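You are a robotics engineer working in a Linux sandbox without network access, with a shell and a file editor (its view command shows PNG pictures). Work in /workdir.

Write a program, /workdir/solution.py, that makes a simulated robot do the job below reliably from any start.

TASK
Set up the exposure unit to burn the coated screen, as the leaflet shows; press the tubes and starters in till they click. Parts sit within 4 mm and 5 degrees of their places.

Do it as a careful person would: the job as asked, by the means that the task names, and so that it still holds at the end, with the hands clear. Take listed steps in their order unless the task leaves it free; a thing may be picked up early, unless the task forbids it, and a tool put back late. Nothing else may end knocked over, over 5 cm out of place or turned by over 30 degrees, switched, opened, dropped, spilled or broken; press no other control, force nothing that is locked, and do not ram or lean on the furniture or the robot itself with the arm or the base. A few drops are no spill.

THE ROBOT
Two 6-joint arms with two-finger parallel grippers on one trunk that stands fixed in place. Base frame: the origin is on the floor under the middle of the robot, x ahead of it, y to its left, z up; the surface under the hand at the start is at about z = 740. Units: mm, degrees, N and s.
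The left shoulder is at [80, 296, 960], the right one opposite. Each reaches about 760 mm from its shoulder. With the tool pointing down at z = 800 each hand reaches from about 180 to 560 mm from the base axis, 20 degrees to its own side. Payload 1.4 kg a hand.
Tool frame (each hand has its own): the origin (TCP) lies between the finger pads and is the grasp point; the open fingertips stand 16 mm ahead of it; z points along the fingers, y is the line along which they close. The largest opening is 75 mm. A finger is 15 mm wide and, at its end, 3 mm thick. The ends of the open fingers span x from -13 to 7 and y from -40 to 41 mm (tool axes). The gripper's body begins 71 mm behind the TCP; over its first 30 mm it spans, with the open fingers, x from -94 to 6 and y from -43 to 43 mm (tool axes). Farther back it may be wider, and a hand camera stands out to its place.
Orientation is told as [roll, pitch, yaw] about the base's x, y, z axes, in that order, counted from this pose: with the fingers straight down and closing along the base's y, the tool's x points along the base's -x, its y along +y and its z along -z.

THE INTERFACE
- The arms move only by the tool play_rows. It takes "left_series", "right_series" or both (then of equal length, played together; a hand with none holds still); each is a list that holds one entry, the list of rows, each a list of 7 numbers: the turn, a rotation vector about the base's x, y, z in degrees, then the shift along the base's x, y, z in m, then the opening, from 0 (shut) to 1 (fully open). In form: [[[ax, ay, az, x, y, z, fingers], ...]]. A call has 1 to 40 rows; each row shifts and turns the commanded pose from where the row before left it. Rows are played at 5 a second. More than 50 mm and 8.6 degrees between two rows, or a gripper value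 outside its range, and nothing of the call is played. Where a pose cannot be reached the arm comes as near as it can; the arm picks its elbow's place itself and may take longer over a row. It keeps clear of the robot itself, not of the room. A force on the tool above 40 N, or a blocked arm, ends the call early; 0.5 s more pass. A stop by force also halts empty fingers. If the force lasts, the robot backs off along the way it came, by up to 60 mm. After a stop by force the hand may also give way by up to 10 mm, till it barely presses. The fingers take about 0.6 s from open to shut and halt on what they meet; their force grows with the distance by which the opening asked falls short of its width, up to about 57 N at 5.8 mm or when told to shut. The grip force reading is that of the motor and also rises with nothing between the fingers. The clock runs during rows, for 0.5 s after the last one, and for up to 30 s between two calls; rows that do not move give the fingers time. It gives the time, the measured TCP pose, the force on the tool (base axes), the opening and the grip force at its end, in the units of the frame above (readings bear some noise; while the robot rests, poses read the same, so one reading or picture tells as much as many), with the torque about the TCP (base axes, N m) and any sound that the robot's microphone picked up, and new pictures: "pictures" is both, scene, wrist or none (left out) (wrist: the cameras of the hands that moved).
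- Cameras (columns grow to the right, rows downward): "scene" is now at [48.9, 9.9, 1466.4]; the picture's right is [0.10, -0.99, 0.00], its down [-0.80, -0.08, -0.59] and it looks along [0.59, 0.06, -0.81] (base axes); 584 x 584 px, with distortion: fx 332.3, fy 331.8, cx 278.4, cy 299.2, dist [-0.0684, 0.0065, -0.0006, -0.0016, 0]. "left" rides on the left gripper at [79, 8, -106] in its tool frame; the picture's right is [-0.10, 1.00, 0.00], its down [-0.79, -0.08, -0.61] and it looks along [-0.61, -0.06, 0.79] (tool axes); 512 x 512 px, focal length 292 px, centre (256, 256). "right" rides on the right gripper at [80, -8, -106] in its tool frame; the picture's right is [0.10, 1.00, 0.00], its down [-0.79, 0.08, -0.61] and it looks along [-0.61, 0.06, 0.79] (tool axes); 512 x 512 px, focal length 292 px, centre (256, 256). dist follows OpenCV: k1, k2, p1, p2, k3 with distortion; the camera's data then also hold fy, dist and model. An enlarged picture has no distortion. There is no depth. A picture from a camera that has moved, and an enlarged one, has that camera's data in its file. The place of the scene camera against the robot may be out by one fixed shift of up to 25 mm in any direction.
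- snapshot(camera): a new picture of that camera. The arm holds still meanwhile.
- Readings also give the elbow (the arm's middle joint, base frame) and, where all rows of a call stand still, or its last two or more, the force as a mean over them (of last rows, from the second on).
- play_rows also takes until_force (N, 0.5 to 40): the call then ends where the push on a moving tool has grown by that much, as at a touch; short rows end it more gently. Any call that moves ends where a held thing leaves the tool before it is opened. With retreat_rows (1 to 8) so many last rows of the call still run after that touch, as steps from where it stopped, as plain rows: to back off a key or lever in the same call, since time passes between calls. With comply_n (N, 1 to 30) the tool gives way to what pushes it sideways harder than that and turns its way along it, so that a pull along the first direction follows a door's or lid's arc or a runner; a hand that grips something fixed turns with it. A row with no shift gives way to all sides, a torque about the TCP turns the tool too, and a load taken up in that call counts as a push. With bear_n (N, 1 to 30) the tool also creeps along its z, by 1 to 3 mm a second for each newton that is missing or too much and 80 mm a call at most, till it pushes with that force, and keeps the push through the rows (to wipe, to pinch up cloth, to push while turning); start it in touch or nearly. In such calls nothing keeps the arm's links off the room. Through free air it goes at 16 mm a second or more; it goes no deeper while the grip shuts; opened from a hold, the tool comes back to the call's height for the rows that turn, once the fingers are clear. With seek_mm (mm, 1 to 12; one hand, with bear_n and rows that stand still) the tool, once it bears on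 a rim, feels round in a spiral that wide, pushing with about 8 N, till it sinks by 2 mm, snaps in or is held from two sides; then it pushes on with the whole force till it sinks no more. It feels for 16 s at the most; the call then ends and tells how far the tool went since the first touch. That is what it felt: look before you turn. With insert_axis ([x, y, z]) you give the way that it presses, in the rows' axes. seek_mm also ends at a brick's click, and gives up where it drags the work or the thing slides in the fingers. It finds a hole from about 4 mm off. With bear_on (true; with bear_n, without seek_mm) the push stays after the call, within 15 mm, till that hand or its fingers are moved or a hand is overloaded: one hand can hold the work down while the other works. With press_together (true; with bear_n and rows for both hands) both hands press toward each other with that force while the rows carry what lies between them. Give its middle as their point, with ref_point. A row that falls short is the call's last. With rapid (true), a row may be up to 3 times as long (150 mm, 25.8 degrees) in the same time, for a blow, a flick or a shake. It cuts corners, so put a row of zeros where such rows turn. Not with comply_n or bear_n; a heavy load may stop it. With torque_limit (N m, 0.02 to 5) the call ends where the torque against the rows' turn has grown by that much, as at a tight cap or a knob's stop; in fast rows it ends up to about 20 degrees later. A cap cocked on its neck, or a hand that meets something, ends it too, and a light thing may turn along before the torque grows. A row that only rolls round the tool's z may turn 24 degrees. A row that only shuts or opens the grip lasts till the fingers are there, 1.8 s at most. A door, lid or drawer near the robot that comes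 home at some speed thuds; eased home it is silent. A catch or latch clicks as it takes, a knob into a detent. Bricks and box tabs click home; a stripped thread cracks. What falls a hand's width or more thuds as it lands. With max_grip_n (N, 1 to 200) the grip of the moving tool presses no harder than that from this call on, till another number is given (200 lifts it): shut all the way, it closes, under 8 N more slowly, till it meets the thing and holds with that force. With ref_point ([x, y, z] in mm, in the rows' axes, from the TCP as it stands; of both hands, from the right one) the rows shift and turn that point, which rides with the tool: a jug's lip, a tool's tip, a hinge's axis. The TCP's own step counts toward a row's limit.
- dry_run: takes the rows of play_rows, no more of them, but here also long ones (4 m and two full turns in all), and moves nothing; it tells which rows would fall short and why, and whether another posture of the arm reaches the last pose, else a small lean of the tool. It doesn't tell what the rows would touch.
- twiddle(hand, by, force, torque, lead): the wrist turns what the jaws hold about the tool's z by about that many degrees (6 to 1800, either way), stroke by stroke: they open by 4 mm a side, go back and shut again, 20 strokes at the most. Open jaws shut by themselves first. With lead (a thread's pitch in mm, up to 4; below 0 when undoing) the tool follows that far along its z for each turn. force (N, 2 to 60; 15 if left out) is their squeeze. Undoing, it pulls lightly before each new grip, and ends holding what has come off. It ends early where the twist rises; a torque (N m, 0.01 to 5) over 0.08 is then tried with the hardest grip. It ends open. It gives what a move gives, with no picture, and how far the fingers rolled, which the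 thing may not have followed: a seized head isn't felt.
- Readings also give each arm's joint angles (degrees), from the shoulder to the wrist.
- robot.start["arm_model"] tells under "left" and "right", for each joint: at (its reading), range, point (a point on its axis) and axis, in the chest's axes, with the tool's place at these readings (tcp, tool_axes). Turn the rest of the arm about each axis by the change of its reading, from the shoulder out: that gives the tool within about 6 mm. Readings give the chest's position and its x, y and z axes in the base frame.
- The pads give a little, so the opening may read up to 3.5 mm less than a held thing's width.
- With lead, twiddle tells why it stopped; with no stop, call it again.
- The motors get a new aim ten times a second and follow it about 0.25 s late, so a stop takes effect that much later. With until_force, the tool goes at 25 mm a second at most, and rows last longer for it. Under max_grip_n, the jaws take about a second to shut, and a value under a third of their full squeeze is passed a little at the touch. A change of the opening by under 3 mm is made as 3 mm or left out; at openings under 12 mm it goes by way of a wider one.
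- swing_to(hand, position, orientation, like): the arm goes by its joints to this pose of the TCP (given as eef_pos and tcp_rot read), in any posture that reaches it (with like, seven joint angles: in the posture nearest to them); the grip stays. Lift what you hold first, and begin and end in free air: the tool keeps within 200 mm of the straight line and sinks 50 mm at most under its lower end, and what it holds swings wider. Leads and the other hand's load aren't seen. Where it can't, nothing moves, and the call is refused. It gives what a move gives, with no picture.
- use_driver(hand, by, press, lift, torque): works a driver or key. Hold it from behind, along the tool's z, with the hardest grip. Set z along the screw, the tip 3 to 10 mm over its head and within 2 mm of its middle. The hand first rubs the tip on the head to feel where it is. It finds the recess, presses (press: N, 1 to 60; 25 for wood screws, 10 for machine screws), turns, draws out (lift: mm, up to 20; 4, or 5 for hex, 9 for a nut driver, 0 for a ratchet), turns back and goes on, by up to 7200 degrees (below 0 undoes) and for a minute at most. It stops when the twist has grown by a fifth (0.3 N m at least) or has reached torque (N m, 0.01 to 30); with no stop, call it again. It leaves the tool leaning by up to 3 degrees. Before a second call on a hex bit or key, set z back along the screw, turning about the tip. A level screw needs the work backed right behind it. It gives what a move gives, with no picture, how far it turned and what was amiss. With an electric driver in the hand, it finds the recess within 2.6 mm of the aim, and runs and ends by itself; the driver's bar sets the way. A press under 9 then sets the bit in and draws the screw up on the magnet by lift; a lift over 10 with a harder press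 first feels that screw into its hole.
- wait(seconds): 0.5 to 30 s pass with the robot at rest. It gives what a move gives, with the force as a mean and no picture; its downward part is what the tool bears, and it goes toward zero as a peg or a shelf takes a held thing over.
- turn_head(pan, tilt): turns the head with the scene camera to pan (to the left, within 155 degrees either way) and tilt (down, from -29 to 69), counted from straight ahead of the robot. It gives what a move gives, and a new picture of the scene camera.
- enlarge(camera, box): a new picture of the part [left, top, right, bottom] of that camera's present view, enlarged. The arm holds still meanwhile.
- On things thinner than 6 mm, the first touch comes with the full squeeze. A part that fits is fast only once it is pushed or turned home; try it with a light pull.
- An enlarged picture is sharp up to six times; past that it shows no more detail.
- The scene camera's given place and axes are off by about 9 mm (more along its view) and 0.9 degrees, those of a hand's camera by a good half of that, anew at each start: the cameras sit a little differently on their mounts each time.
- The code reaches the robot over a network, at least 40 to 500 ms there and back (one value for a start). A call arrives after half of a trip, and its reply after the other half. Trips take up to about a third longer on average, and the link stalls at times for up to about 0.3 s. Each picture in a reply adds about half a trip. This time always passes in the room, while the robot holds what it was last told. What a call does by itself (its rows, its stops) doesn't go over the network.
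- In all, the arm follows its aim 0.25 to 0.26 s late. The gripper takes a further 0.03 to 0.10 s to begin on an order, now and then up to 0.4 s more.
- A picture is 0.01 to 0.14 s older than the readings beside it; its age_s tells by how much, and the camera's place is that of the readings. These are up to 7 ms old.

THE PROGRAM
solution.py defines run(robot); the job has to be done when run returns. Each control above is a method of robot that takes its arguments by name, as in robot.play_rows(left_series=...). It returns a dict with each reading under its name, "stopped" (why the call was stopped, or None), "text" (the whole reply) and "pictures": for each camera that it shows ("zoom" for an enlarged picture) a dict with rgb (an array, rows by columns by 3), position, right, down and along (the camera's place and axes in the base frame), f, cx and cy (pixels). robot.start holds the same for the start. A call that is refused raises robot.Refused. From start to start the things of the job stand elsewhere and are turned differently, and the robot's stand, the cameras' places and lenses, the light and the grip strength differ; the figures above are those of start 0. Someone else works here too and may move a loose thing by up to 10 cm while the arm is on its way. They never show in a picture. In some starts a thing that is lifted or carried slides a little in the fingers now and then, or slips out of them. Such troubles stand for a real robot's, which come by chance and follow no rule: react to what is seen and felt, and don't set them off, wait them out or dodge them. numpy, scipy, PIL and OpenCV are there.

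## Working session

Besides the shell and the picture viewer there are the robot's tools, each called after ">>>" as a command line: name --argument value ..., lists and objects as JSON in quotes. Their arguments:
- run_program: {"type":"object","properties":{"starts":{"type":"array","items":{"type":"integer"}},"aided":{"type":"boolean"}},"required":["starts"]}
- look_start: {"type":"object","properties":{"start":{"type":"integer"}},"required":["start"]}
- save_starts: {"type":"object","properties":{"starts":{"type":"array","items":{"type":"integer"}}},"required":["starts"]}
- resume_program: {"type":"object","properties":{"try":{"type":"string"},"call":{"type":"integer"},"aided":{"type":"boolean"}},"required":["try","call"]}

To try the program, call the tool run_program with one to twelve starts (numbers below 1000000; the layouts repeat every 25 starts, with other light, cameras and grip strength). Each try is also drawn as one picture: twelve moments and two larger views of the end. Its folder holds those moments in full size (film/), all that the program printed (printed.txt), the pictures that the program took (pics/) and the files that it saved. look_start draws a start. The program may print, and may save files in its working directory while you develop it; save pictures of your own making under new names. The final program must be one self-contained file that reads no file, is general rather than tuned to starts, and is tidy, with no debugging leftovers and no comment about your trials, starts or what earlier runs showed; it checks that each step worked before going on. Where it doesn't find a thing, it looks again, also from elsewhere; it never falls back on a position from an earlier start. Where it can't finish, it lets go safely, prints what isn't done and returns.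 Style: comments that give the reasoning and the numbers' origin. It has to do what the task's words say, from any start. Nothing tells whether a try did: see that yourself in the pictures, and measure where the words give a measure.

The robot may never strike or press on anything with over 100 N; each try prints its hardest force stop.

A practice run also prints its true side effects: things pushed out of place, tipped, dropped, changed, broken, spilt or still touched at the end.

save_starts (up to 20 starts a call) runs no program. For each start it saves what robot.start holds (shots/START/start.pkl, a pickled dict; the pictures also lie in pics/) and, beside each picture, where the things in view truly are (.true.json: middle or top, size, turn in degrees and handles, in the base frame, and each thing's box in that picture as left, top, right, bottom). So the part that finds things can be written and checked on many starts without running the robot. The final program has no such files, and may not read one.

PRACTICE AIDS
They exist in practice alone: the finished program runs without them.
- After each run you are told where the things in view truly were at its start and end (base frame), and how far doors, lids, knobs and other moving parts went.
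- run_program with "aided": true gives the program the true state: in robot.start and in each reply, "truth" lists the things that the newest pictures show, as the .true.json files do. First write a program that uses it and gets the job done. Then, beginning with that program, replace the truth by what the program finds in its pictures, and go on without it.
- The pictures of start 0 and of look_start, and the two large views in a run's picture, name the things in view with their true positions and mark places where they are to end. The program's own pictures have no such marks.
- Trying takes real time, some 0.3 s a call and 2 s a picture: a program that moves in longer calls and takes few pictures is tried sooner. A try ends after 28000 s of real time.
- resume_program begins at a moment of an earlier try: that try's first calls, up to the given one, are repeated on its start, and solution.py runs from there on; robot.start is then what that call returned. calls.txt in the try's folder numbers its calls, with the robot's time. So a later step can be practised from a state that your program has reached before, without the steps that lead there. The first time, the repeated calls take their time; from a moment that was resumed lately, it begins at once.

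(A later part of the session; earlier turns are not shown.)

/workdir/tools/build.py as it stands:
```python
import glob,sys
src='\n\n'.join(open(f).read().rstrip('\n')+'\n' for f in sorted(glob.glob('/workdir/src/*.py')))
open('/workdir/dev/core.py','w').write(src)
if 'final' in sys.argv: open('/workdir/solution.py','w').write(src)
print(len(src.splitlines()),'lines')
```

```bash
cd /workdir && cat src/60_robot.py src/70_world.py
```

```text
# ------------------------------------------------------------------------------------------------
# The robot. Its readings and its cameras' places are off by millimetres and degrees, so one Kalman
# filter holds these errors together with the poses of all things, and every picture corrects both.
# ------------------------------------------------------------------------------------------------

class Belief:
    def __init__(self):
        self.x, self.P = np.zeros(0), np.zeros((0, 0))

    def add(self, cov):
        """New unknowns; gives their slots in the state."""
        self.x, self.P = np.r_[self.x, np.zeros(len(cov))], block_diag(self.P, cov)
        return np.arange(len(self.x) - len(cov), len(self.x))

    def fade(self, slots, keep, cov):
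        """Keep that share of some unknowns and add fresh doubt to them."""
        self.x[slots] *= keep
        self.P[slots] *= keep
        self.P[:, slots] *= keep
        self.P[np.ix_(slots, slots)] += cov

    def expect(self, measure):
        """The pose that measure(state) should have, and its slopes along all unknowns."""
        poses = measure(self.x + .01 * np.eye(len(self.x) + 1, len(self.x), -1))
        return poses[0], gap(poses[1:], poses[0]).T / .01

    def learn(self, slopes, noise, info, pull):
        """Take in a measured pose that comes as normal equations, which may be singular."""
        gain = self.P @ slopes.T @ inv(np.eye(6) + info @ (slopes @ self.P @ slopes.T + noise))
        self.x = self.x + gain @ pull
        self.P = self.P - gain @ info @ slopes @ self.P
        self.P = (self.P + self.P.T) / 2


class Thing:
    """Something that lies on the table, or rides on a carrier: an arm or another thing."""

    def __init__(self, belief, kind):
        self.belief, self.kind, self.model, self.slots = belief, kind, kind.model, belief.add(np.eye(6))
        self.carrier, self.base = None, None

    def put(self, T, cov, carrier=None):
        frame = carrier.pose() if carrier else np.eye(4)
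        self.carrier, self.base = carrier, inv(frame) @ T
        self.belief.fade(self.slots, 0, turned(cov, frame[:3, :3].T))

    def doubt(self, cov):
        self.belief.fade(self.slots, 1, turned(cov, self.carrier.pose()[:3, :3].T) if self.carrier else cov)

    def pose(self, x=None):
        x = self.belief.x if x is None else x
        local = nudge(self.base, x[..., self.slots])
        return self.carrier.pose(x) @ local if self.carrier else local


class Eye:
    """A camera. correction(state) carries its given pose into its true one."""

    def __init__(self, robot, belief, name):
        self.robot, self.belief, self.name = robot, belief, name
        self.lens = robot.start['pictures'][name]

    def camera(self):
        return self.correction(self.belief.x) @ self.given

    def picture(self, points, margin=0.):
        """A view that is enlarged, up to four times, on the points and so many mm around them."""
        lens, size = self.lens, len(self.lens['rgb'])
        seen = apply(inv(self.camera()), points)
        depth = np.maximum(seen[:, 2:], 30)
        flat = np.clip(seen[:, :2] / depth, -1.2, 1.2)
        k1, k2 = lens.get('dist', (0, 0))[:2]
        squared = (flat ** 2).sum(1, keepdims=True)
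        pixels = (lens['cx'], lens['cy']) + lens['f'] * flat * (1 + k1 * squared + k2 * squared ** 2)
        low, high = (pixels - margin * lens['f'] / depth).min(0), (pixels + margin * lens['f'] / depth).max(0)
        low, high = np.clip([low, high], 0, size)
        half = np.clip((high - low).max() / 2, size / 8, size / 2)
        if half > .45 * size:
            return View(self.robot.snapshot(camera=self.name)['pictures'][self.name])
        middle = np.clip((low + high) / 2, half, size - half)
        box = np.r_[middle - half, middle + half].tolist()
        return View(self.robot.enlarge(camera=self.name, box=box)['pictures']['zoom'])


class Head(Eye):
    def __init__(self, robot, belief):
        super().__init__(robot, belief, 'scene')
        self.given = View(self.lens).given
        self.offset = belief.add(spread(12, 12, 12))  # the one fixed shift of up to 25 mm
        self.mount = belief.add(spread(5, 5, 8, .6, .6, .6))

    def correction(self, x):
        mount = nudge(np.eye(4), x[..., self.mount])
        return pose(p=x[..., self.offset]) @ self.given @ mount @ inv(self.given)

    def face(self, pan, tilt):
        view = View(self.robot.turn_head(pan=float(pan), tilt=float(tilt))['pictures']['scene'])
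        self.given = view.given
        return view


class Arm(Eye):
    """An arm with its gripper and camera. It is told true poses, and works out what to command.

    The readings are off mainly by a fixed angle in each joint, the most in the wrist, in such a
    way that the TCP is about right in the middle of the arm's own half of the table. What that
    leaves unexplained is the play: about 1 mm and 0.3 degrees that change as the arm moves on.
    """
    PLAY = spread(1.2, 1.2, 1.2, .35, .35, .35)

    def __init__(self, robot, belief, name):
        super().__init__(robot, belief, name)
        self.side = 1 if name == 'left' else -1
        self.middle = inverse(self.side, shift(420, 250 * self.side, 800) @ DOWN)[0]
        self.zeros = belief.add(spread(1, 1, 1.3, 2.7, 1.7, 2.4))
        self.offset = belief.add(spread(4, 4, 4))
        self.mount = belief.add(spread(3.5, 3.5, 5, .35, .35, .35))
        self.play = belief.add(self.PLAY)
        self.reading = self.command = self.read(robot.start)
        self.seat = inv(self.reading) @ View(self.lens).given  # of the camera on the tool
        self.lag = np.zeros(6)  # of the reading behind the command, in free air
        self.opening, self.held = 75., None
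        self.note(robot.start)

    def read(self, reply):
        R = Rotation.from_euler('xyz', reply[self.name + '_tcp_rot'], degrees=True).as_matrix()
        return pose(R @ DOWN[:3, :3], reply[self.name + '_eef_pos'])

    def note(self, reply):
        """Take over the readings of a reply; the play is new after some 150 mm or 40 degrees."""
        before, self.reading = self.reading, self.read(reply)
        step = gap(self.reading, before)
        keep = np.exp(-(1 + norm(step[:3])) / 150 - norm(step[3:]) / 40)
        self.belief.fade(self.play, keep, (1 - keep ** 2) * self.PLAY)
        self.angles, self.given = inverse(self.side, self.reading)[0], self.reading @ self.seat
        self.width, self.force = reply[self.name + '_width'], np.array(reply[self.name + '_force'])

    def drift(self, x):
        """The shift that goes with the joints' errors."""
        erring = forward(self.side, self.middle + x[..., self.zeros])
        return x[..., self.offset] + x[..., self.play[:3]] + forward(self.side, self.middle)[:3, 3] - erring[..., :3, 3]

    def pose(self, x=None, angles=None):
        """The tool's true pose, now or at other readings of the joints."""
        x = self.belief.x if x is None else x
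        T = forward(self.side, (self.angles if angles is None else angles) + x[..., self.zeros])
        return nudge(T, np.concatenate([self.drift(x), x[..., self.play[3:]]], -1))

    def angles_for(self, T):
        """What the joints read when the tool truly is at T, and the reach to spare there."""
        x = self.belief.x
        angles, spare = inverse(self.side, nudge(T, -np.r_[self.drift(x), x[self.play[3:]]]))
        return angles - x[self.zeros], spare

    def correction(self, x):
        return self.pose(x) @ self.seat @ nudge(np.eye(4), x[..., self.mount]) @ inv(self.given)

    def send(self, commands, speed=40, rest=0, **options):
        """Move the command through these poses, so many mm a row, and stay for some rows."""
        rows = []
        for command in commands:
            step, self.command = gap(command, self.command), command
            count = int(np.ceil(max(norm(step[:3]) / speed, norm(step[3:]) / (speed / 5), 1e-3)))
            rows += [np.r_[step[3:] / count, step[:3] / count / 1000, self.opening / 75].tolist()] * count
        rows += [[0.] * 6 + [self.opening / 75]] * rest
        for i in range(0, len(rows), 40):
            reply = self.robot.play_rows(**{self.name + '_series': [rows[i:i + 40]]}, **options)
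            self.note(reply)
            if reply['stopped']:
                self.command = self.reading  # as the robot does after a stop
                break
        return reply

    def follow(self, angles, speed=40, free=True):
        """Go through these readings of the joints. The command leads by what the arm lagged before."""
        reply = self.send(nudge(forward(self.side, angles), self.lag), speed)
        if reply['stopped']:
            raise Stopped(self, reply['stopped'])
        if free:
            self.lag = gap(self.command, self.reading)

    def move(self, T, speed=20, free=True):
        self.follow([self.angles_for(T)[0]], speed, free)

    def settle(self, T, tolerance=.7, tries=4):
        """Move to T and correct what friction leaves over."""
        for _ in range(tries):
            self.move(T)
            miss = gap(T, self.pose())
            if norm(miss[:3]) < tolerance and norm(miss[3:]) < tolerance:
                break

    def open(self, width):
        """The fingers need 0.6 s for their whole way and may start 0.5 s late."""
        if abs(min(width, 75) - self.opening) >= 3:
            self.opening = float(min(width, 75))
            self.send([], rest=3)

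    def shut(self, squeeze):
        self.opening = 0.
        self.send([], rest=6, max_grip_n=squeeze)


class Trouble(Exception):
    """A step has gone wrong in a way that a fresh look and another try may mend."""


class Stopped(Trouble):
    def __init__(self, arm, why):
        super().__init__(f'the {arm.name} arm was stopped: {why}')
# ------------------------------------------------------------------------------------------------
# The world as the robot knows it, and the looks that keep it up to date.
# ------------------------------------------------------------------------------------------------

REGION = (200, 900, -720, 720)  # x and y of the table, as far as the arms reach and a little more
PARTS = {GLASS: 1, FILM: 1, SCREEN: 1, PAD: 1, TUBE: 3, STARTER: 3, WEIGHT: 2}  # large ones first
MAYBE, SURE = .4, .55  # true fits score 0.6 to 0.95 in a sharp picture, chance ones mostly under 0.45


def near_box(points, reach, low, high):
    """Which of the points (3, n) are within their reach of a box."""
    i = np.flatnonzero(points[2] - reach < high[2])
    for k in range(3):
        i = i[np.abs(points[k, i] - (low[k] + high[k]) / 2) < reach[i] + (high[k] - low[k]) / 2]
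    return i


def clearance(points, room, bodies, limit=20):
    """The least distance, up to the limit, from each set of points (..., k, 3) to the table and the bodies."""
    flat, room = np.ascontiguousarray(points.reshape(-1, 3).T), np.broadcast_to(room, points.shape[:-1]).ravel()
    free = np.minimum(flat[2] - TABLE, room + limit)
    low, high = flat.min(1, initial=1e4) - 70, flat.max(1, initial=-1e4) + 70
    for model, T in bodies:
        corners = apply(T, model.corners)
        if (corners.max(0) > low).all() and (corners.min(0) < high).all():
            near = near_box(flat, free.clip(0), corners.min(0), corners.max(0))
            local, nearest = T[:3, :3].T @ (flat[:, near] - T[:3, 3:]), free[near]
            for (planes, _, _), box in zip(model.solids if len(near) else (), model.boxes):
                i = near_box(local, nearest.clip(0), *box)
                nearest[i] = np.minimum(nearest[i], (planes[:, :3] @ local[:, i] + planes[:, 3:]).max(0))
            free[near] = nearest
    return (free - room).reshape(points.shape[:-1]).min(-1)


class World:
    def __init__(self, robot):
        self.belief = Belief()
        self.head = Head(robot, self.belief)
        self.arms = [Arm(robot, self.belief, name) for name in ('left', 'right')]
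        self.case, self.leaflet = Thing(self.belief, CASE), Thing(self.belief, LEAFLET)
        self.boards = [Thing(self.belief, BOARD), Thing(self.belief, LAMP_BOARD)]
        self.parts = [Thing(self.belief, kind) for kind, count in PARTS.items() for _ in range(count)]
        self.fences, self.edge = [], REGION[0]

    def things(self, *without):
        """All that has been found and not been lost since."""
        return [thing for thing in (self.case, self.leaflet, *self.boards, *self.parts)
                if thing.base is not None and thing not in without]

    def bodies(self, *without):
        return [(thing.model, thing.pose()) for thing in self.things(*without)] + self.fences + [(DECK, LEVEL)]

    def around(self, eye, view, thing):
        """What may hide the thing or lie behind it, in the camera's frame. Boards are wood like the table."""
        to_camera = inv(eye.correction(self.belief.x) @ view.given)
        bodies = [(other.model, other.pose()) for other in self.things(thing, *self.boards)]
        bodies += [(hand_model(round(arm.width)), arm.pose()) for arm in self.arms]
        return [(model, to_camera @ T) for model, T in bodies]

    def expect(self, eye, view, thing):
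        return self.belief.expect(lambda x: inv(eye.correction(x) @ view.given) @ thing.pose(x))

    def learn(self, eye, view, thing, fit):
        """The filter trusts a fit only as far as the model is true (0.15 mm) and edges are sharp (half a pixel)."""
        M, slopes = self.expect(eye, view, thing)
        distance = norm(M[:3, 3])
        error = np.hypot(.15, .5 * distance / view.f)
        noise = spread([error] * 3, [np.degrees(1.5 * error / thing.model.radius)] * 3)
        noise[:3, :3] += np.outer(M[:3, 3], M[:3, 3]) * (error / thing.model.radius) ** 2
        self.belief.learn(slopes, noise, fit.info, fit.pull + fit.info @ gap(fit.M, M))

    def look(self, eye, thing, astray=None):
        """Measure a thing where it should be, or else within the covariance `astray`. Tells if it was seen."""
        points = apply(thing.pose(), thing.model.corners)
        view = eye.picture(points, 12 if astray is None else 12 + 1.5 * np.sqrt(astray[0, 0]))
        M, slopes = self.expect(eye, view, thing)
        cov = 2 * slopes @ self.belief.P @ slopes.T + spread([.7] * 6)
        others = self.around(eye, view, thing)
        fit = locate(view, thing.model, M, cov, others)
        if astray is not None:
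            wider = locate(view, thing.model, M, cov + turned(astray, eye.camera()[:3, :3].T), others)
            if wider.score > max(fit.score + .03, SURE):
                fit = wider
                thing.doubt(astray)
        if fit.score < (SURE if np.trace(cov[:2, :2]) > 50 else MAYBE) or fit.count < 25:  # chance needs room
            return False
        self.learn(eye, view, thing, fit)
        return True

    def calibrate_camera(self, arm):
        """Find where the hand's camera sits on the tool, from the fingertips in its picture."""
        view = arm.picture(apply(arm.pose(), block(-25, 7, -45, 45, -28, TIP)), 10)
        M, slopes = self.belief.expect(lambda x: inv(arm.correction(x) @ view.given) @ arm.pose(x))
        fit = locate(view, fingertips(round(arm.width, 1)), M, 2 * slopes @ self.belief.P @ slopes.T)
        if fit.score > SURE:
            self.belief.learn(slopes, spread(.3, .3, .5, .3, .3, .3), fit.info, fit.pull + fit.info @ gap(fit.M, M))
        return fit.score > SURE

    def overview(self, pan, tilt):
        """An overhead view of the table, from the scene camera's picture and eight enlargements."""
        views = [self.head.face(pan, tilt)]
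        xs, ys = np.linspace(*REGION[:2], 3), np.linspace(*REGION[2:], 5)
        for x, y in itertools.product(range(2), range(4)):
            views.append(self.head.picture(block(*xs[x:x + 2], *ys[y:y + 2], TABLE, TABLE + 1), 15))
        return overhead(views, self.head.given, REGION)

    def find(self, eye, top, kind, effort):
        """Search an overhead view for the lost things of one kind; those not found stay lost."""
        lost = [thing for thing in (self.case, self.leaflet, *self.parts) if thing.kind is kind and thing.base is None]
        if not lost:
            return
        correction, fixed = eye.correction(self.belief.x), kind in (CASE, LEAFLET)
        # Parts lie on the table or 9 mm higher on a board, or lean across its edge, small ones by 25 degrees.
        lean = .05 if fixed else 550 / kind.model.radius
        rests = yawed(kind.rests, np.clip(1100 / kind.model.radius, 4, 20), (0,) if effort == 1 else (-lean, 0, lean))
        candidates = [T for _, T in scan(top, kind.model, shift(z=TABLE + 7 * (not fixed)) @ rests)
                      if self.possible(kind, correction @ T)][:3 + 2 * len(lost)]
        if kind is GLASS:  # only its pins and the gaps between its guides tell its back from its front
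            candidates += [T @ HALF_TURN[1] for T in candidates[:2]]
        cov = effort * spread(5, 5, 10, lean / 3 + 1, lean / 3 + 1, 5)

        def fit_in(view, T):
            fit = locate(view, kind.model, inv(view.given) @ T, turned(cov, view.given[:3, :3].T),
                         self.around(eye, view, None), 2 * effort ** 2)
            return fit, eye.correction(self.belief.x) @ view.given @ fit.M

        for fit, T, rest in sorted(((*fit_in(top, T), T) for T in candidates), key=lambda entry: -entry[0].score):
            if not lost or fit.score < MAYBE or not self.possible(kind, T):
                continue
            view = top if kind is LEAFLET else eye.picture(apply(T, kind.model.corners), 12)
            fit, T = fit_in(view, top.given @ fit.M)
            if fit.score > SURE or kind is LEAFLET:
                thing = lost.pop()
                thing.put(nudge(rest, gap(T, rest) * (1, 1, 0, 0, 0, 1)),
                          spread(100, 100, .1 if fixed else 5, lean / 2, lean / 2, 20))
                if kind is not LEAFLET:  # it is only to be kept clear of, and its model is too rough to learn from
                    self.learn(eye, view, thing, fit)
                if not fixed:  # from afar, a small flaw of the model looks like a large change of distance
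                    thing.doubt(spread(3, 3, 5, 2, 2, 1))

    def possible(self, kind, T):
        """Whether a thing at T would be on the table, before the leaflet and not in another's place."""
        points = apply(T, np.r_[[kind.model.centres.mean(0)], .6 * kind.model.corners + .4 * kind.model.centres.mean(0)])
        for other in self.things(*self.boards):
            low, high = other.model.corners.min(0), other.model.corners.max(0)
            if other is self.leaflet:
                low, high = low - (60, 0, 0), high + (60, 500, 0)
            local = apply(inv(other.pose()), points)
            if ((local > low - (0, 0, 10)) & (local < high)).all(1).any():
                return False
        return T[0, 3] > (self.case.pose()[0, 3] if kind is LEAFLET else self.edge - 10)

    def survey(self, pan, tilt):
        """Look over the whole table for all that is not yet found or has been lost."""
        top = self.overview(pan, tilt)
        for kind in (CASE, LEAFLET, *PARTS):
            if kind is TUBE and not self.fences:
                self.find_ground(top)
            for effort in (1, 2):
                self.find(self.head, top, kind, effort)
            if self.case.base is None:
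                return
        self.look(self.head, self.boards[1])

    def find_ground(self, top):
        """Find the boards, and from them the table's edge and what lies too far out to be looked at."""
        correction = self.head.correction(self.belief.x)
        covered = np.zeros(top.rgb.shape[:2], np.uint8)
        for thing in self.things():
            pixels = top.pixel(apply(inv(correction @ top.given) @ thing.pose(), thing.model.corners))
            cv2.fillConvexPoly(covered, cv2.convexHull(np.int32(pixels)), 1)
        for board, T in zip(self.boards, sorted(find_boards(top, covered > 0), key=lambda T: -T[1, 3])):
            eye, T = (correction @ top.given)[:3, 3], correction @ T
            place = eye + (T[:3, 3] - eye) * (TABLE - eye[2]) / (T[2, 3] - eye[2])
            board.put(shift(*place) @ turn(Z, heading(T[:3, 0])), spread(6, 6, .1, .05, .05, 1))
        # The table begins 215 mm before the boards' middles. A wall may stand, and laundry lies, from
        # some 310 and 290 mm beyond them.
        left, right = (board.pose()[:2, 3] for board in self.boards)
        self.edge = (left[0] + right[0]) / 2 - 215
        self.fences = [(Model([(block(0, 1000, left[1] + 300, left[1] + 600, TABLE, 1500), 'clear')]), np.eye(4)),
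                       (Model([(block(0, 1000, right[1] - 600, right[1] - 285, TABLE, TABLE + 65), 'clear')]), np.eye(4))]
```

```bash
cd /workdir && cat src/80_planning.py src/90_job.py solution.py dev/hooks.py tools/plan1.py tools/fake.py
```

```text
# ------------------------------------------------------------------------------------------------
# Planning: which arm takes a thing by which grip, where it is put down on the way to be gripped
# anew, and how high the hand travels.
# ------------------------------------------------------------------------------------------------

HOVER = 50  # mm between a grip or a seat and the place from which the hand looks and closes in
REGRIP = 4  # the cost of putting a thing down on the way; a plain, easy move costs about 2


def backed(T, distance):
    """The tool drawn back between its own axis and the vertical, in the plane of its pads."""
    x, z = T[..., :3, 0], T[..., :3, 2]
    return pose(p=distance * unit(unit(x * x[..., 2:] + z * z[..., 2:]) - z)) @ T


def strain(arm, T):
    """The cost of poses near a joint's stop or the arm's full stretch; infinite beyond them."""
    angles, spare = arm.angles_for(T)
    margin = np.minimum(angles - LOWEST, HIGHEST - angles).min(-1)
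    margin = np.minimum(margin, 75 + arm.side * angles[..., 0])  # farther across it would meet the other arm
    return np.where((margin > 2) & (spare > 4), 2 * np.exp(-margin.clip(0) / 6) + 4 * np.exp(-spare.clip(0) / 12), np.inf)


def grip_costs(arms, kind, P, bodies, ground=TABLE):
    """The cost [arm, grip] of holding a thing at P, and which of its like turns gives that cost.

    Without bodies only level ground is minded, which is much quicker.
    """
    tools = P @ kind.alike @ kind.grips[:, None]
    lean = angle_between(tools[..., :3, 2], -Z)
    g, s = np.nonzero(lean < 62)
    T = tools[g, s]
    cost = np.array([strain(arm, T) for arm in arms]) + (lean[g, s] / 40) ** 2
    for width in np.unique(kind.widths):
        i = np.flatnonzero(np.isfinite(cost).any(0) & (kind.widths[g] == width))
        points, room = hand_points(width + 9)
        free = (T[i, 2, :3] @ points.T + T[i, 2, 3:] - room).min(1) - ground
        if bodies is not None:
            clear = free > 0
            free[clear] = clearance(apply(T[i[clear]], points), room, bodies + [(kind.model, P)], 4.5)
        cost[:, i] += np.where(free > .5, 4 * np.exp(-free.clip(0, 4.5) / 2), np.inf)
    for arm, row in zip(arms, cost):
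        i = np.isfinite(row)
        row[i] += .3 * (strain(arm, backed(T[i], HOVER)) + strain(arm, shift(z=HOVER) @ T[i]))
    table = np.full((len(arms), *lean.shape), np.inf)
    table[:, g, s] = cost
    return table.min(2), table.argmin(2)


class Ground:
    """A map, at 2 mm a cell, of how far each place on the table is from what lies there."""

    def __init__(self, world, thing):
        def distance(things):
            free = np.ones((500, 750), np.uint8)
            for corners in things:
                cv2.fillConvexPoly(free, cv2.convexHull(np.stack(self.cell(corners)[::-1], -1)), 0)
            return 2 * (cv2.distanceTransform(free, cv2.DIST_L2, 5) - cv2.distanceTransform(1 - free, cv2.DIST_L2, 5))

        self.boards = distance(apply(board.pose(), board.model.corners) for board in world.boards)
        cradles = [apply(board.pose(), points) for board in world.boards for *_, points in board.model.solids[1:]]
        self.free = distance([apply(T, model.corners) for model, T in world.bodies(thing, *world.boards)]
                             + cradles + [block(0, world.edge + 5, -750, 750, 0, 0)])

    @staticmethod
    def cell(points):
        return np.int32(np.clip(points[..., 0] / 2, 0, 499)), np.int32(np.clip(points[..., 1] / 2 + 375, 0, 749))

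    def spots(self, kind, rests):
        """Poses in which a thing would lie level and clear of others: well on a board, or off both."""
        grid = np.stack(np.meshgrid(np.arange(240, 640, 20), np.arange(-560, 561, 20), TABLE), -1).reshape(-1, 3)
        inside = -self.boards[self.cell(grid)]
        poses = pose(p=grid + np.outer(inside > 0, 9 * Z))[:, None] @ rests
        cells = self.cell(apply(poses, kind.filling))
        level = (inside[:, None] > 30) | (self.boards[cells].min(-1) > 15)
        return poses[level & (self.free[cells].min(-1) > 20)]


class Leg:
    """One move of a thing: the arm, the tool's pose on the thing, and where the thing goes."""

    def __init__(self, arm, hold, width, target, last, cost):
        self.arm, self.hold, self.width, self.target, self.last, self.cost = arm, hold, width, target, last, cost


def plan(world, thing, goal):
    """The first leg of the cheapest way to the goal, by way of up to two places on the table."""
    kind, bodies = thing.kind, world.bodies(thing)

    def weigh(P, bodies):
        cost, turn = grip_costs(world.arms, kind, P, bodies, apply(P, kind.model.corners)[:, 2].min())
        return np.float32(cost + kind.costs / 2).ravel(), turn.ravel()

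    sunk = clearance(apply(thing.pose(), kind.model.corners), 0, [(board.model, board.pose()) for board in world.boards], 0)
    places = [shift(z=-sunk) @ thing.pose(), goal]  # seen from afar, it may seem to lie a little in the ground
    costs, turns = (list(column) for column in zip(*(weigh(P, bodies) for P in places)))
    route, total = [], (costs[0] + costs[1]).min()
    if total > REGRIP + 3 and np.isfinite(costs[0]).any() and np.isfinite(costs[1]).any():
        ground, random = Ground(world, thing), np.random.default_rng(0)
        for rest in kind.rests:
            for P in random.permutation(ground.spots(kind, yawed([rest], 30)))[:240 // len(kind.rests)]:
                for column, entry in zip((places, costs, turns), (P, *weigh(P, None))):
                    column.append(entry)
        costs, checked = np.array(costs), {0, 1}
        legs = np.array([(costs + row).min(1) for row in costs]) + REGRIP * (1 - np.eye(len(costs)))
        while True:  # check the places on the best route against all bodies, until it has no unchecked ones
            totals = legs[0][:, None] + np.where(np.eye(len(legs)), 0, legs) + legs[1] - REGRIP
            totals[:2], totals[:, :2] = np.inf, np.inf
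            stops = np.unravel_index(totals.argmin(), totals.shape)
            if totals[stops] >= total:
                break
            if checked.issuperset(stops):
                route, total = stops, totals[stops]
                break
            for k in set(stops) - checked:
                checked.add(k)
                costs[k], turns[k] = weigh(places[k], bodies)
                legs[k] = legs[:, k] = (costs + costs[k]).min(1) + REGRIP
    if not np.isfinite(total):
        return None
    stop = route[0] if len(route) else 1
    best = (costs[0] + costs[stop]).argmin()
    arm, grip = divmod(best, len(kind.grips))
    before, after = (kind.alike[turns[k][best]] for k in (0, stop))
    return Leg(world.arms[arm], before @ kind.grips[grip], kind.widths[grip], places[stop] @ after @ inv(before),
               stop == 1, total)


def travel(world, arm, angles):
    """Move an arm by its joints, raised on the way as far as is needed to keep 20 mm off everything."""
    points, room = hand_points(round(arm.opening if arm.held is None else arm.width))
    if arm.held is not None:
        load = apply(inv(arm.pose()) @ arm.held.pose(), arm.held.kind.filling)
        points, room = np.r_[points, load], np.r_[room, .02 * norm(load, axis=1)]
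    bodies, paths = world.bodies(arm.held), []
    for rise in (0, 4, 8, 13, 20, 30, 45):  # degrees of the upper arm, some 8 mm each; the wrist keeps the hand's pitch
        lift = np.array([0, -rise, 0, rise, 0, 0])
        corners = np.array([arm.angles, *np.clip([arm.angles + lift, angles + lift], LOWEST + 2, HIGHEST - 2), angles])
        path = np.vstack([np.linspace(a, b, int((np.abs(b - a) / (3, 3, 3, 5, 5, 7)).max()) + 2)[1:]
                          for a, b in zip(corners, corners[1:]) if (a != b).any()] + [angles])
        free = clearance(apply(arm.pose(angles=np.r_[[arm.angles], path]), points), room, bodies)
        paths.append((min(free[1:].min() - min(free[0], free[-1]) + 1, 0), -rise, path))
        if paths[-1][0] == 0:
            break
    arm.follow(max(paths, key=lambda entry: entry[:2])[2])


def outlooks(world, arm, point, distance):
    """Joint angles from which the hand's camera sees a point that far ahead of the TCP, easiest first."""
    T = (shift(*point) @ turn(Z, np.arange(0, 360, 20))[:, None] @ turn(Y, np.arange(-60, 31, 15)) @ DOWN
         @ shift(z=-distance)).reshape(-1, 4, 4)
    points, room = hand_points(75)
    cost = strain(arm, T) + (angle_between(T[:, :3, 2], -Z) / 60) ** 2
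    cost[clearance(apply(T, points), room, world.bodies(), 40) < 35] = np.inf
    return [arm.angles_for(T[k])[0] for k in np.argsort(cost) if np.isfinite(cost[k])]
# ------------------------------------------------------------------------------------------------
# The job.
# ------------------------------------------------------------------------------------------------

class Job:
    def __init__(self, robot):
        self.robot, self.world = robot, World(robot)
        self.pan = robot.start['head pan, tilt'][0]

    def park(self, *arms):
        """Raise arms out of the scene camera's view and of each other's way."""
        for arm in arms:
            travel(self.world, arm, np.array([20. * arm.side, -15, -20, -10, 0, 0]))

    def prepare(self):
        world = self.world
        for arm in world.arms:
            world.calibrate_camera(arm)
        self.park(*world.arms)
        world.survey(self.pan, 58)
        for arm in world.arms:
            views = outlooks(world, arm, apply(world.case.pose(), [(0, 0, 30)])[0], 150)
            for angles in views[:1] + sorted(views[:12], key=lambda a: -abs(a[5] - views[0][5]))[:1]:
                travel(world, arm, angles)
                world.look(arm, world.case)
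            world.calibrate_camera(arm)
            self.park(arm)
import sys
sys.path.insert(0,'/workdir/dev')
from hooks import *
def pick(j,t,leg):
    w=j.world;arm=leg.arm
    j.park(*[a for a in w.arms if a is not arm and a.angles[1]>-10])
    arm.open(leg.width+14);travel(w,arm,arm.angles_for(backed(t.pose()@leg.hold,HOVER))[0]);w.look(arm,t)
    for d in (25,12,0,0):
        T=backed(t.pose()@leg.hold,d);arm.move(T);log('miss',gap(T,arm.pose()).round(1))
        if d: w.look(arm,t)
    arm.shut(t.kind.squeeze);t.put(t.pose(),spread(1,1,1,2,2,2),arm);arm.held=t
    arm.move(shift(z=HOVER)@arm.pose());w.look(arm,t)
def run(robot):
    j=Job(robot);w=j.world;j.prepare()
    tubes=[p for p in w.parts if p.kind is TUBE];st=[p for p in w.parts if p.kind is STARTER]
    for k,(t,S0) in enumerate([(t,shift(TUBE_X,y,28)@LYING) for t,y in zip(tubes,ROWS)]+[(t,shift(SOCKET_X,y,28)) for t,y in zip(st,ROWS)]):
      for rep in range(3):
        leg=plan(w,t,w.case.pose()@S0);arm=leg.arm;log('LEG',t.kind.name,arm.name,leg.last,leg.cost,leg.target[:3,3],angle_between((t.pose()@leg.hold)[:3,2],-Z),angle_between((leg.target@leg.hold)[:3,2],-Z))
        S=inv(w.case.pose())@leg.target
        pick(j,t,leg)
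        def goal(h): return w.case.pose()@shift(z=h)@S@inv(t.pose())@arm.pose()
        travel(w,arm,arm.angles_for(goal(HOVER))[0]);w.look(arm,t)
        if not leg.last:
            for h in (20,5,0,-3): arm.move(goal(h),free=h>0);log('h',h,'miss',gap(goal(0),arm.pose()).round(1))
            arm.open(leg.width+12);arm.held=None;t.put(leg.target,spread(3,3,2,2,2,2));arm.move(backed(arm.pose(),HOVER));w.look(arm,t);continue
        w.look(arm,w.case)
        for h in (t.kind.entry+12,t.kind.entry+4,t.kind.entry+4):
            arm.move(goal(h));w.look(arm,w.case);log('miss',gap(goal(h),arm.pose()).round(1))
        w.look(arm,t)
        if k%3==0:
          for h in (0,-6,-12,-18,-24,-30,-36,-42,-48,-54,-60):
            r=arm.send([nudge(forward(arm.side,arm.angles_for(goal(h))[0]),arm.lag)],8,rest=3);log('h',h,'miss',gap(goal(0),arm.pose()).round(1),r[arm.name+'_mean force'])
            if r['stopped'] or 'click' in r['text']: break
        else:
          arm.move(goal(0),8,False);log('miss',gap(goal(0),arm.pose()).round(1))
          for f in (10,20,30):
            r=arm.send([],rest=15,bear_n=f,insert_axis=[0,0,-1],**(dict(seek_mm=2) if k%3==2 else {}));log('f',f,'miss',gap(goal(0),arm.pose()).round(1),r.get(arm.name+'_mean force'))
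            if r['stopped'] or 'click' in r['text']: break
        w.look(arm,w.case);w.look(arm,t);log('rel',gap(inv(w.case.pose())@t.pose(),S))
        arm.send([arm.reading],10)
        arm.open(leg.width+8);arm.held=None;t.put(t.pose(),spread(2,2,3,2,2,2),w.case)
        arm.move(backed(arm.pose(),HOVER));w.look(arm,w.case);w.look(arm,t);log('rel',gap(inv(w.case.pose())@t.pose(),S));break
    j.park(*w.arms)
"""debug hooks: logs to log.txt, overlays to ov/"""
from dbg import *
import core,os,builtins
LOG=open('log.txt','w',buffering=1);os.makedirs('ov',exist_ok=True)
def log(*a): builtins.print(*a,file=LOG)
N=[0];last={}
_loc=core.locate
def loc(view,model,M,cov,others=(),starts=3):
    f=_loc(view,model,M,cov,others,starts);last.setdefault('fits',[]).append((view,model,M,f,others));return f
core.locate=loc
def sd(th):
    _,S=th.belief.expect(th.pose);return np.sqrt(np.diag(S@th.belief.P@S.T))
_look=World.look
def look(w,eye,thing,*a,**k):
    last['fits']=[];before=thing.pose();r=_look(w,eye,thing,*a,**k);N[0]+=1
    if last['fits']:
        view,model,M,f,others=max(last['fits'],key=lambda e:e[3].score)
        log(f'  look{N[0]}',eye.name,thing.kind.name,r,'sc',[round(float(e[3].score),2) for e in last['fits']],'n',f.count,'innov',turn6(gap(f.M,M),eye.camera()),'moved',gap(thing.pose(),before).round(1))
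        Image.fromarray(draw(view,[(model,f.M,others)],text=f'{N[0]} {thing.kind.name} {f.score:.2f}')).save(f'ov/{N[0]:03d}.jpg',quality=88)
    return r
def turn6(g,T): return np.r_[T[:3,:3]@g[:3],T[:3,:3]@g[3:]].round(1)
World.look=look
_cal=World.calibrate_camera
def cal(w,arm):
    last['fits']=[];r=_cal(w,arm);log('  fingers',arm.name,round(last['fits'][0][3].score,2),w.belief.x[arm.mount]);return r
World.calibrate_camera=cal
_send=Arm.send;CALLS=[0]
def send(arm,commands,*a,**k):
    r=_send(arm,commands,*a,**k);t=r['text'];snd=[l for l in t.splitlines() if not l.startswith(('t:','left_','right_','chest','head','left joints','right joints'))]
    log('   ',arm.name[0],'t%.0f'%r['t'],'n',len(commands),'at',arm.reading[:3,3].round(1),'lag',gap(arm.command,arm.reading).round(1),'F',arm.force.round(0),'w',arm.width,r['stopped'] or '',*snd,k or '')
    return r
Arm.send=send
NAMES=dict(glass='plate',film='positive')
def truth(robot,kind,near):
    r=robot.snapshot(camera='scene');C=[t for t in r.get('truth',[]) if t['name'].endswith(NAMES.get(kind.name,kind.name))]
    return min(C,key=lambda t:norm(np.array(t['centre'])-near)) if C else None
def snap(robot,cam,name,w=None,point=None,size=80):
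    if point is None: im=robot.snapshot(camera=cam)['pictures'][cam]['rgb']
    else: im=w.head.picture(np.array([point]),size).rgb
    N[0]+=1;Image.fromarray((255*(im/255.)**.75).astype(np.uint8)).save(f'ov/{N[0]:03d}.jpg',quality=88);log('  pic',N[0],name)
from fake import *
def load(n):
    r=Fake(n);w=World(r);x,P,bases,w.fences=pickle.load(open(f'/workdir/dev/w{n}.pkl','rb'));w.belief.x,w.belief.P=x,P
    for t,b in zip((w.case,w.leaflet,*w.boards,*w.parts),bases): t.base=b
    w.edge=np.mean([b.pose()[0,3] for b in w.boards])-215
    return w
def seats(w):
    P={k:[p for p in w.parts if p.kind is k] for k in PARTS}
    S=[(t,shift(TUBE_X,y,28)@LYING) for t,y in zip(P[TUBE],ROWS)]+[(t,shift(SOCKET_X,y,28)) for t,y in zip(P[STARTER],ROWS)]
    S+=[(P[GLASS][0],shift(z=56)),(P[FILM][0],shift(0,12,60)),(P[SCREEN][0],shift(0,-2,60.6)),(P[PAD][0],shift(0,-2,62.2))]
    return S+[(t,shift(x,-2,103.9)) for t,x in zip(P[WEIGHT],(-37,37))]
if __name__=='__main__':
  for n in map(int,sys.argv[1:]):
    w=load(n);o=[];t0=time.time()
    for t,S in seats(w):
        goal=w.case.pose()@S;s=t.kind.name[:3]
        for k in range(4):
            leg=plan(w,t,goal)
            if leg is None:
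                s+=' NONE(%s)'%''.join('ps'[i] for i,P in enumerate((t.pose(),goal)) if not np.isfinite(grip_costs(w.arms,t.kind,P,w.bodies(t))[0]).any());break
            s+=' %s%.1f[%.0f,%.0f]'%(leg.arm.name[0],leg.cost,angle_between((t.pose()@leg.hold)[:3,2],-Z),angle_between((leg.target@leg.hold)[:3,2],-Z))
            t.put(leg.target,spread([1]*6))
            if leg.last: break
        t.put(goal,spread([1]*6));o.append(s)
    print(n,'%.0fs'%(time.time()-t0),' | '.join(o))
import sys;sys.path.insert(0,'/workdir/dev')
from dbg import *
import core
NAMES=dict(glass='plate',film='positive')
class Fake:
    def __init__(s,n):
        s.start=pickle.load(open(f'/workdir/shots/{n}/start.pkl','rb'));s.L=pickle.load(open(f'/workdir/runs/008_start{n}/log.pkl','rb'))
        s.truth=pickle.load(open(f'/workdir/runs/008_start{n}/truth.pkl','rb'))+[t for t in json.load(open(f'/workdir/shots/{n}/pics/000_scene.true.json'))['things']]
def world(n):
    r=Fake(n);w=World(r)
    for a in w.arms: a.note(r.L[0]['read'])
    V=[View(e['pic']) for e in r.L if e['name'] in('scene','tile')];w.head.given=V[0].given
    w.top=overhead(V,V[0].given,REGION);w.overview=lambda *a:w.top;w.head.picture=lambda p,m:pick(r,w,p);w.truth=r.truth
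    return w
def pick(r,w,p):
    c=p.mean(0)
    if np.ptp(p,axis=0).max()>290: return w.top
    e=min((e for e in r.L if e['name'].startswith('z_')),key=lambda e:norm(e['truth']['centre']-c))
    return View(e['pic']) if norm(e['truth']['centre']-c)<50 else w.top
```

View /workdir/start0/pics/000_scene.png

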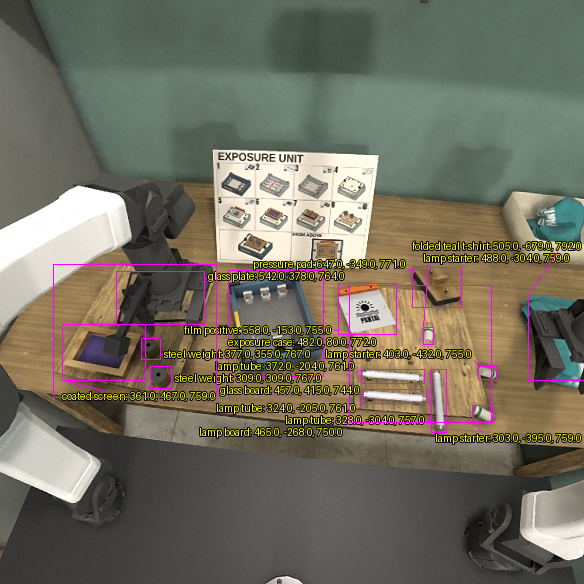

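```bash
cd /workdir && ls v runs dev | head -100; sed -i 's/shift(SOCKET_X,y,28)/shift(SOCKET_X,y,30)/' tools/plan1.py; python tools/build.py; (python tools/plan1.py 0 1 2 3 4 5 > /tmp/p1.txt 2>&1 &  python tools/plan1.py 7 8 11 12 13 14 > /tmp/p2.txt 2>&1; wait); cat /tmp/p1.txt /tmp/p2.txt
```

```text
dev:
__pycache__
armdata.pkl
case_cal.pkl
core.py
dbg.py
ex.py
hooks.py
kin.py
pm.py
vis.py
w0.pkl
w1.pkl
w11.pkl
w12.pkl
w13.pkl
w14.pkl
w2.pkl
w3.pkl
w4.pkl
w5.pkl
w7.pkl
w8.pkl

runs:
001_start0
004_start0
005_start0
006_start0
007_start0
008_start0
008_start1
008_start11
008_start12
008_start13
008_start14
008_start2
008_start3
008_start4
008_start5
008_start7
008_start8
009_start0
010_start0
011_start0
012_start0
013_start0

v:
a.png
b.png
case.png
o1.txt
o2.txt
pad.png
plate.png
positive.png
screen.png
starter.png
tube.png
weight.png
1300 lines
0 47s tub r5.4[29,30] | tub NONE(p) | tub r9.8[6,0] l2.4[0,15] | sta r16.0[6,15] r10.2[35,55] l1.1[5,5] | sta r10.8[35,55] l1.1[5,5] | sta r15.9[4,0] r10.3[35,55] r1.2[10,10] | gla l2.1[10,10] | fil NONE(p) | scr l1.7[10,10] | pad r4.7[33,40] | wei l1.8[20,20] | wei l1.3[5,5]
1 29s tub r1.9[11,10] | tub r1.7[1,15] | tub r2.6[4,15] | sta r16.7[4,0] r11.1[45,45] r2.0[25,25] | sta r6.6[35,55] | sta r17.4[6,0] r11.5[35,55] l2.3[30,30] | gla l3.0[0,0] | fil r14.7[10,10] r7.3[20,20] | scr l2.5[20,20] | pad r3.0[29,30] | wei l1.5[15,15] | wei l2.4[25,25]
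2 18s tub l5.9[30,30] | tub r4.9[7,15] | tub l4.8[21,20] | sta r12.8[45,45] l1.1[5,5] | sta r11.4[1,0] r5.9[35,55] | sta r15.8[6,0] r10.2[35,55] l1.0[5,5] | gla l2.3[20,20] | fil NONE(p) | scr l2.0[10,10] | pad r13.4[46,50] r3.7[40,40] | wei l1.9[20,20] | wei l1.3[10,10]
3 13s tub NONE(p) | tub NONE(p) | tub r3.1[7,0] | sta r14.5[45,45] l5.1[40,40] | sta r11.9[6,0] r5.9[35,55] | sta r12.1[50,40] l1.6[15,15] | gla l4.5[30,30] | fil r5.1[20,20] | scr l6.0[40,40] | pad NONE(p) | wei l3.9[45,45] | wei l2.8[35,35]
4 19s tub r3.0[7,0] | tub r1.8[2,15] | tub NONE(p) | sta r10.5[45,45] r1.1[5,5] | sta r10.3[45,45] r1.1[5,5] | sta r15.8[5,0] r10.3[45,45] r1.2[0,0] | gla l6.4[10,10] | fil r7.4[10,10] | scr l1.6[0,0] | pad r3.0[20,20] | wei l1.2[5,5] | wei l1.3[10,10]
5 9s tub NONE(p) | tub r3.4[2,15] | tub r3.6[6,10] | sta NONE(p) | sta r5.1[36,55] | sta r9.9[36,55] r1.0[5,5] | gla l2.2[20,20] | fil NONE(p) | scr l2.2[20,20] | pad r3.7[32,30] | wei l10.0[15,10] l4.2[35,55] | wei l2.0[20,20]
7 25s tub NONE(p) | tub NONE(p) | tub r6.4[7,15] | sta r19.1[22,20] r11.8[45,45] r2.6[30,30] | sta r12.0[6,0] r5.9[35,55] | sta r18.7[14,15] l12.6[45,45] r3.5[40,40] | gla l12.6[40,40] l4.3[30,30] | fil NONE(ps) | scr l6.7[50,50] | pad r4.3[39,40] | wei r2.6[30,30] | wei r3.6[40,40]
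8 48s tub r10.3[7,0] l1.5[0,0] | tub r4.7[19,20] | tub NONE(p) | sta r16.4[7,0] r10.5[35,55] r1.1[5,5] | sta r15.6[4,0] r10.1[45,45] r1.1[5,5] | sta r15.8[1,0] r10.3[35,55] r1.1[5,5] | gla l2.7[0,0] | fil r4.7[20,20] | scr l1.6[0,0] | pad r2.9[20,20] | wei l1.2[5,5] | wei l1.2[5,5]
11 35s tub NONE(p) | tub r7.8[39,40] | tub NONE(p) | sta r17.1[20,0] l11.3[45,45] l2.3[25,25] | sta r17.6[9,10] l12.0[50,40] r2.8[30,30] | sta r16.7[6,0] l11.2[50,40] r2.0[25,25] | gla l4.7[40,40] | fil NONE(p) | scr l5.4[40,40] | pad r13.4[38,40] r5.6[50,50] | wei r5.3[55,55] | wei l3.5[40,40]
12 21s tub r3.1[23,30] | tub NONE(p) | tub r9.0[7,0] l3.0[20,20] | sta r12.7[50,40] l4.5[45,45] | sta r13.5[25,25] l6.3[35,55] | sta r17.8[2,0] l12.3[45,45] l3.3[40,40] | gla NONE() | fil NONE() | scr l5.3[20,20] | pad NONE(p) | wei l2.4[30,30] | wei l3.2[40,40]
13 7s tub NONE(p) | tub NONE(p) | tub r5.6[19,20] | sta r11.6[50,40] l2.0[25,25] | sta NONE(p) | sta r10.6[36,55] l1.6[20,20] | gla l3.1[30,30] | fil NONE(p) | scr l2.0[10,10] | pad r6.0[43,50] | wei l3.9[50,40] | wei l1.6[17,15]
14 12s tub r11.0[5,0] l2.8[10,10] | tub NONE(p) | tub r9.3[5,0] l3.2[0,15] | sta r16.1[6,5] l10.3[50,40] l1.1[5,5] | sta r14.8[26,25] l5.9[35,55] | sta r11.3[50,40] r1.6[20,20] | gla l13.8[50,50] l4.2[20,20] | fil NONE(p) | scr l2.2[20,20] | pad r12.4[40,40] r4.3[40,40] | wei l2.6[30,30] | wei l2.2[25,25]
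```

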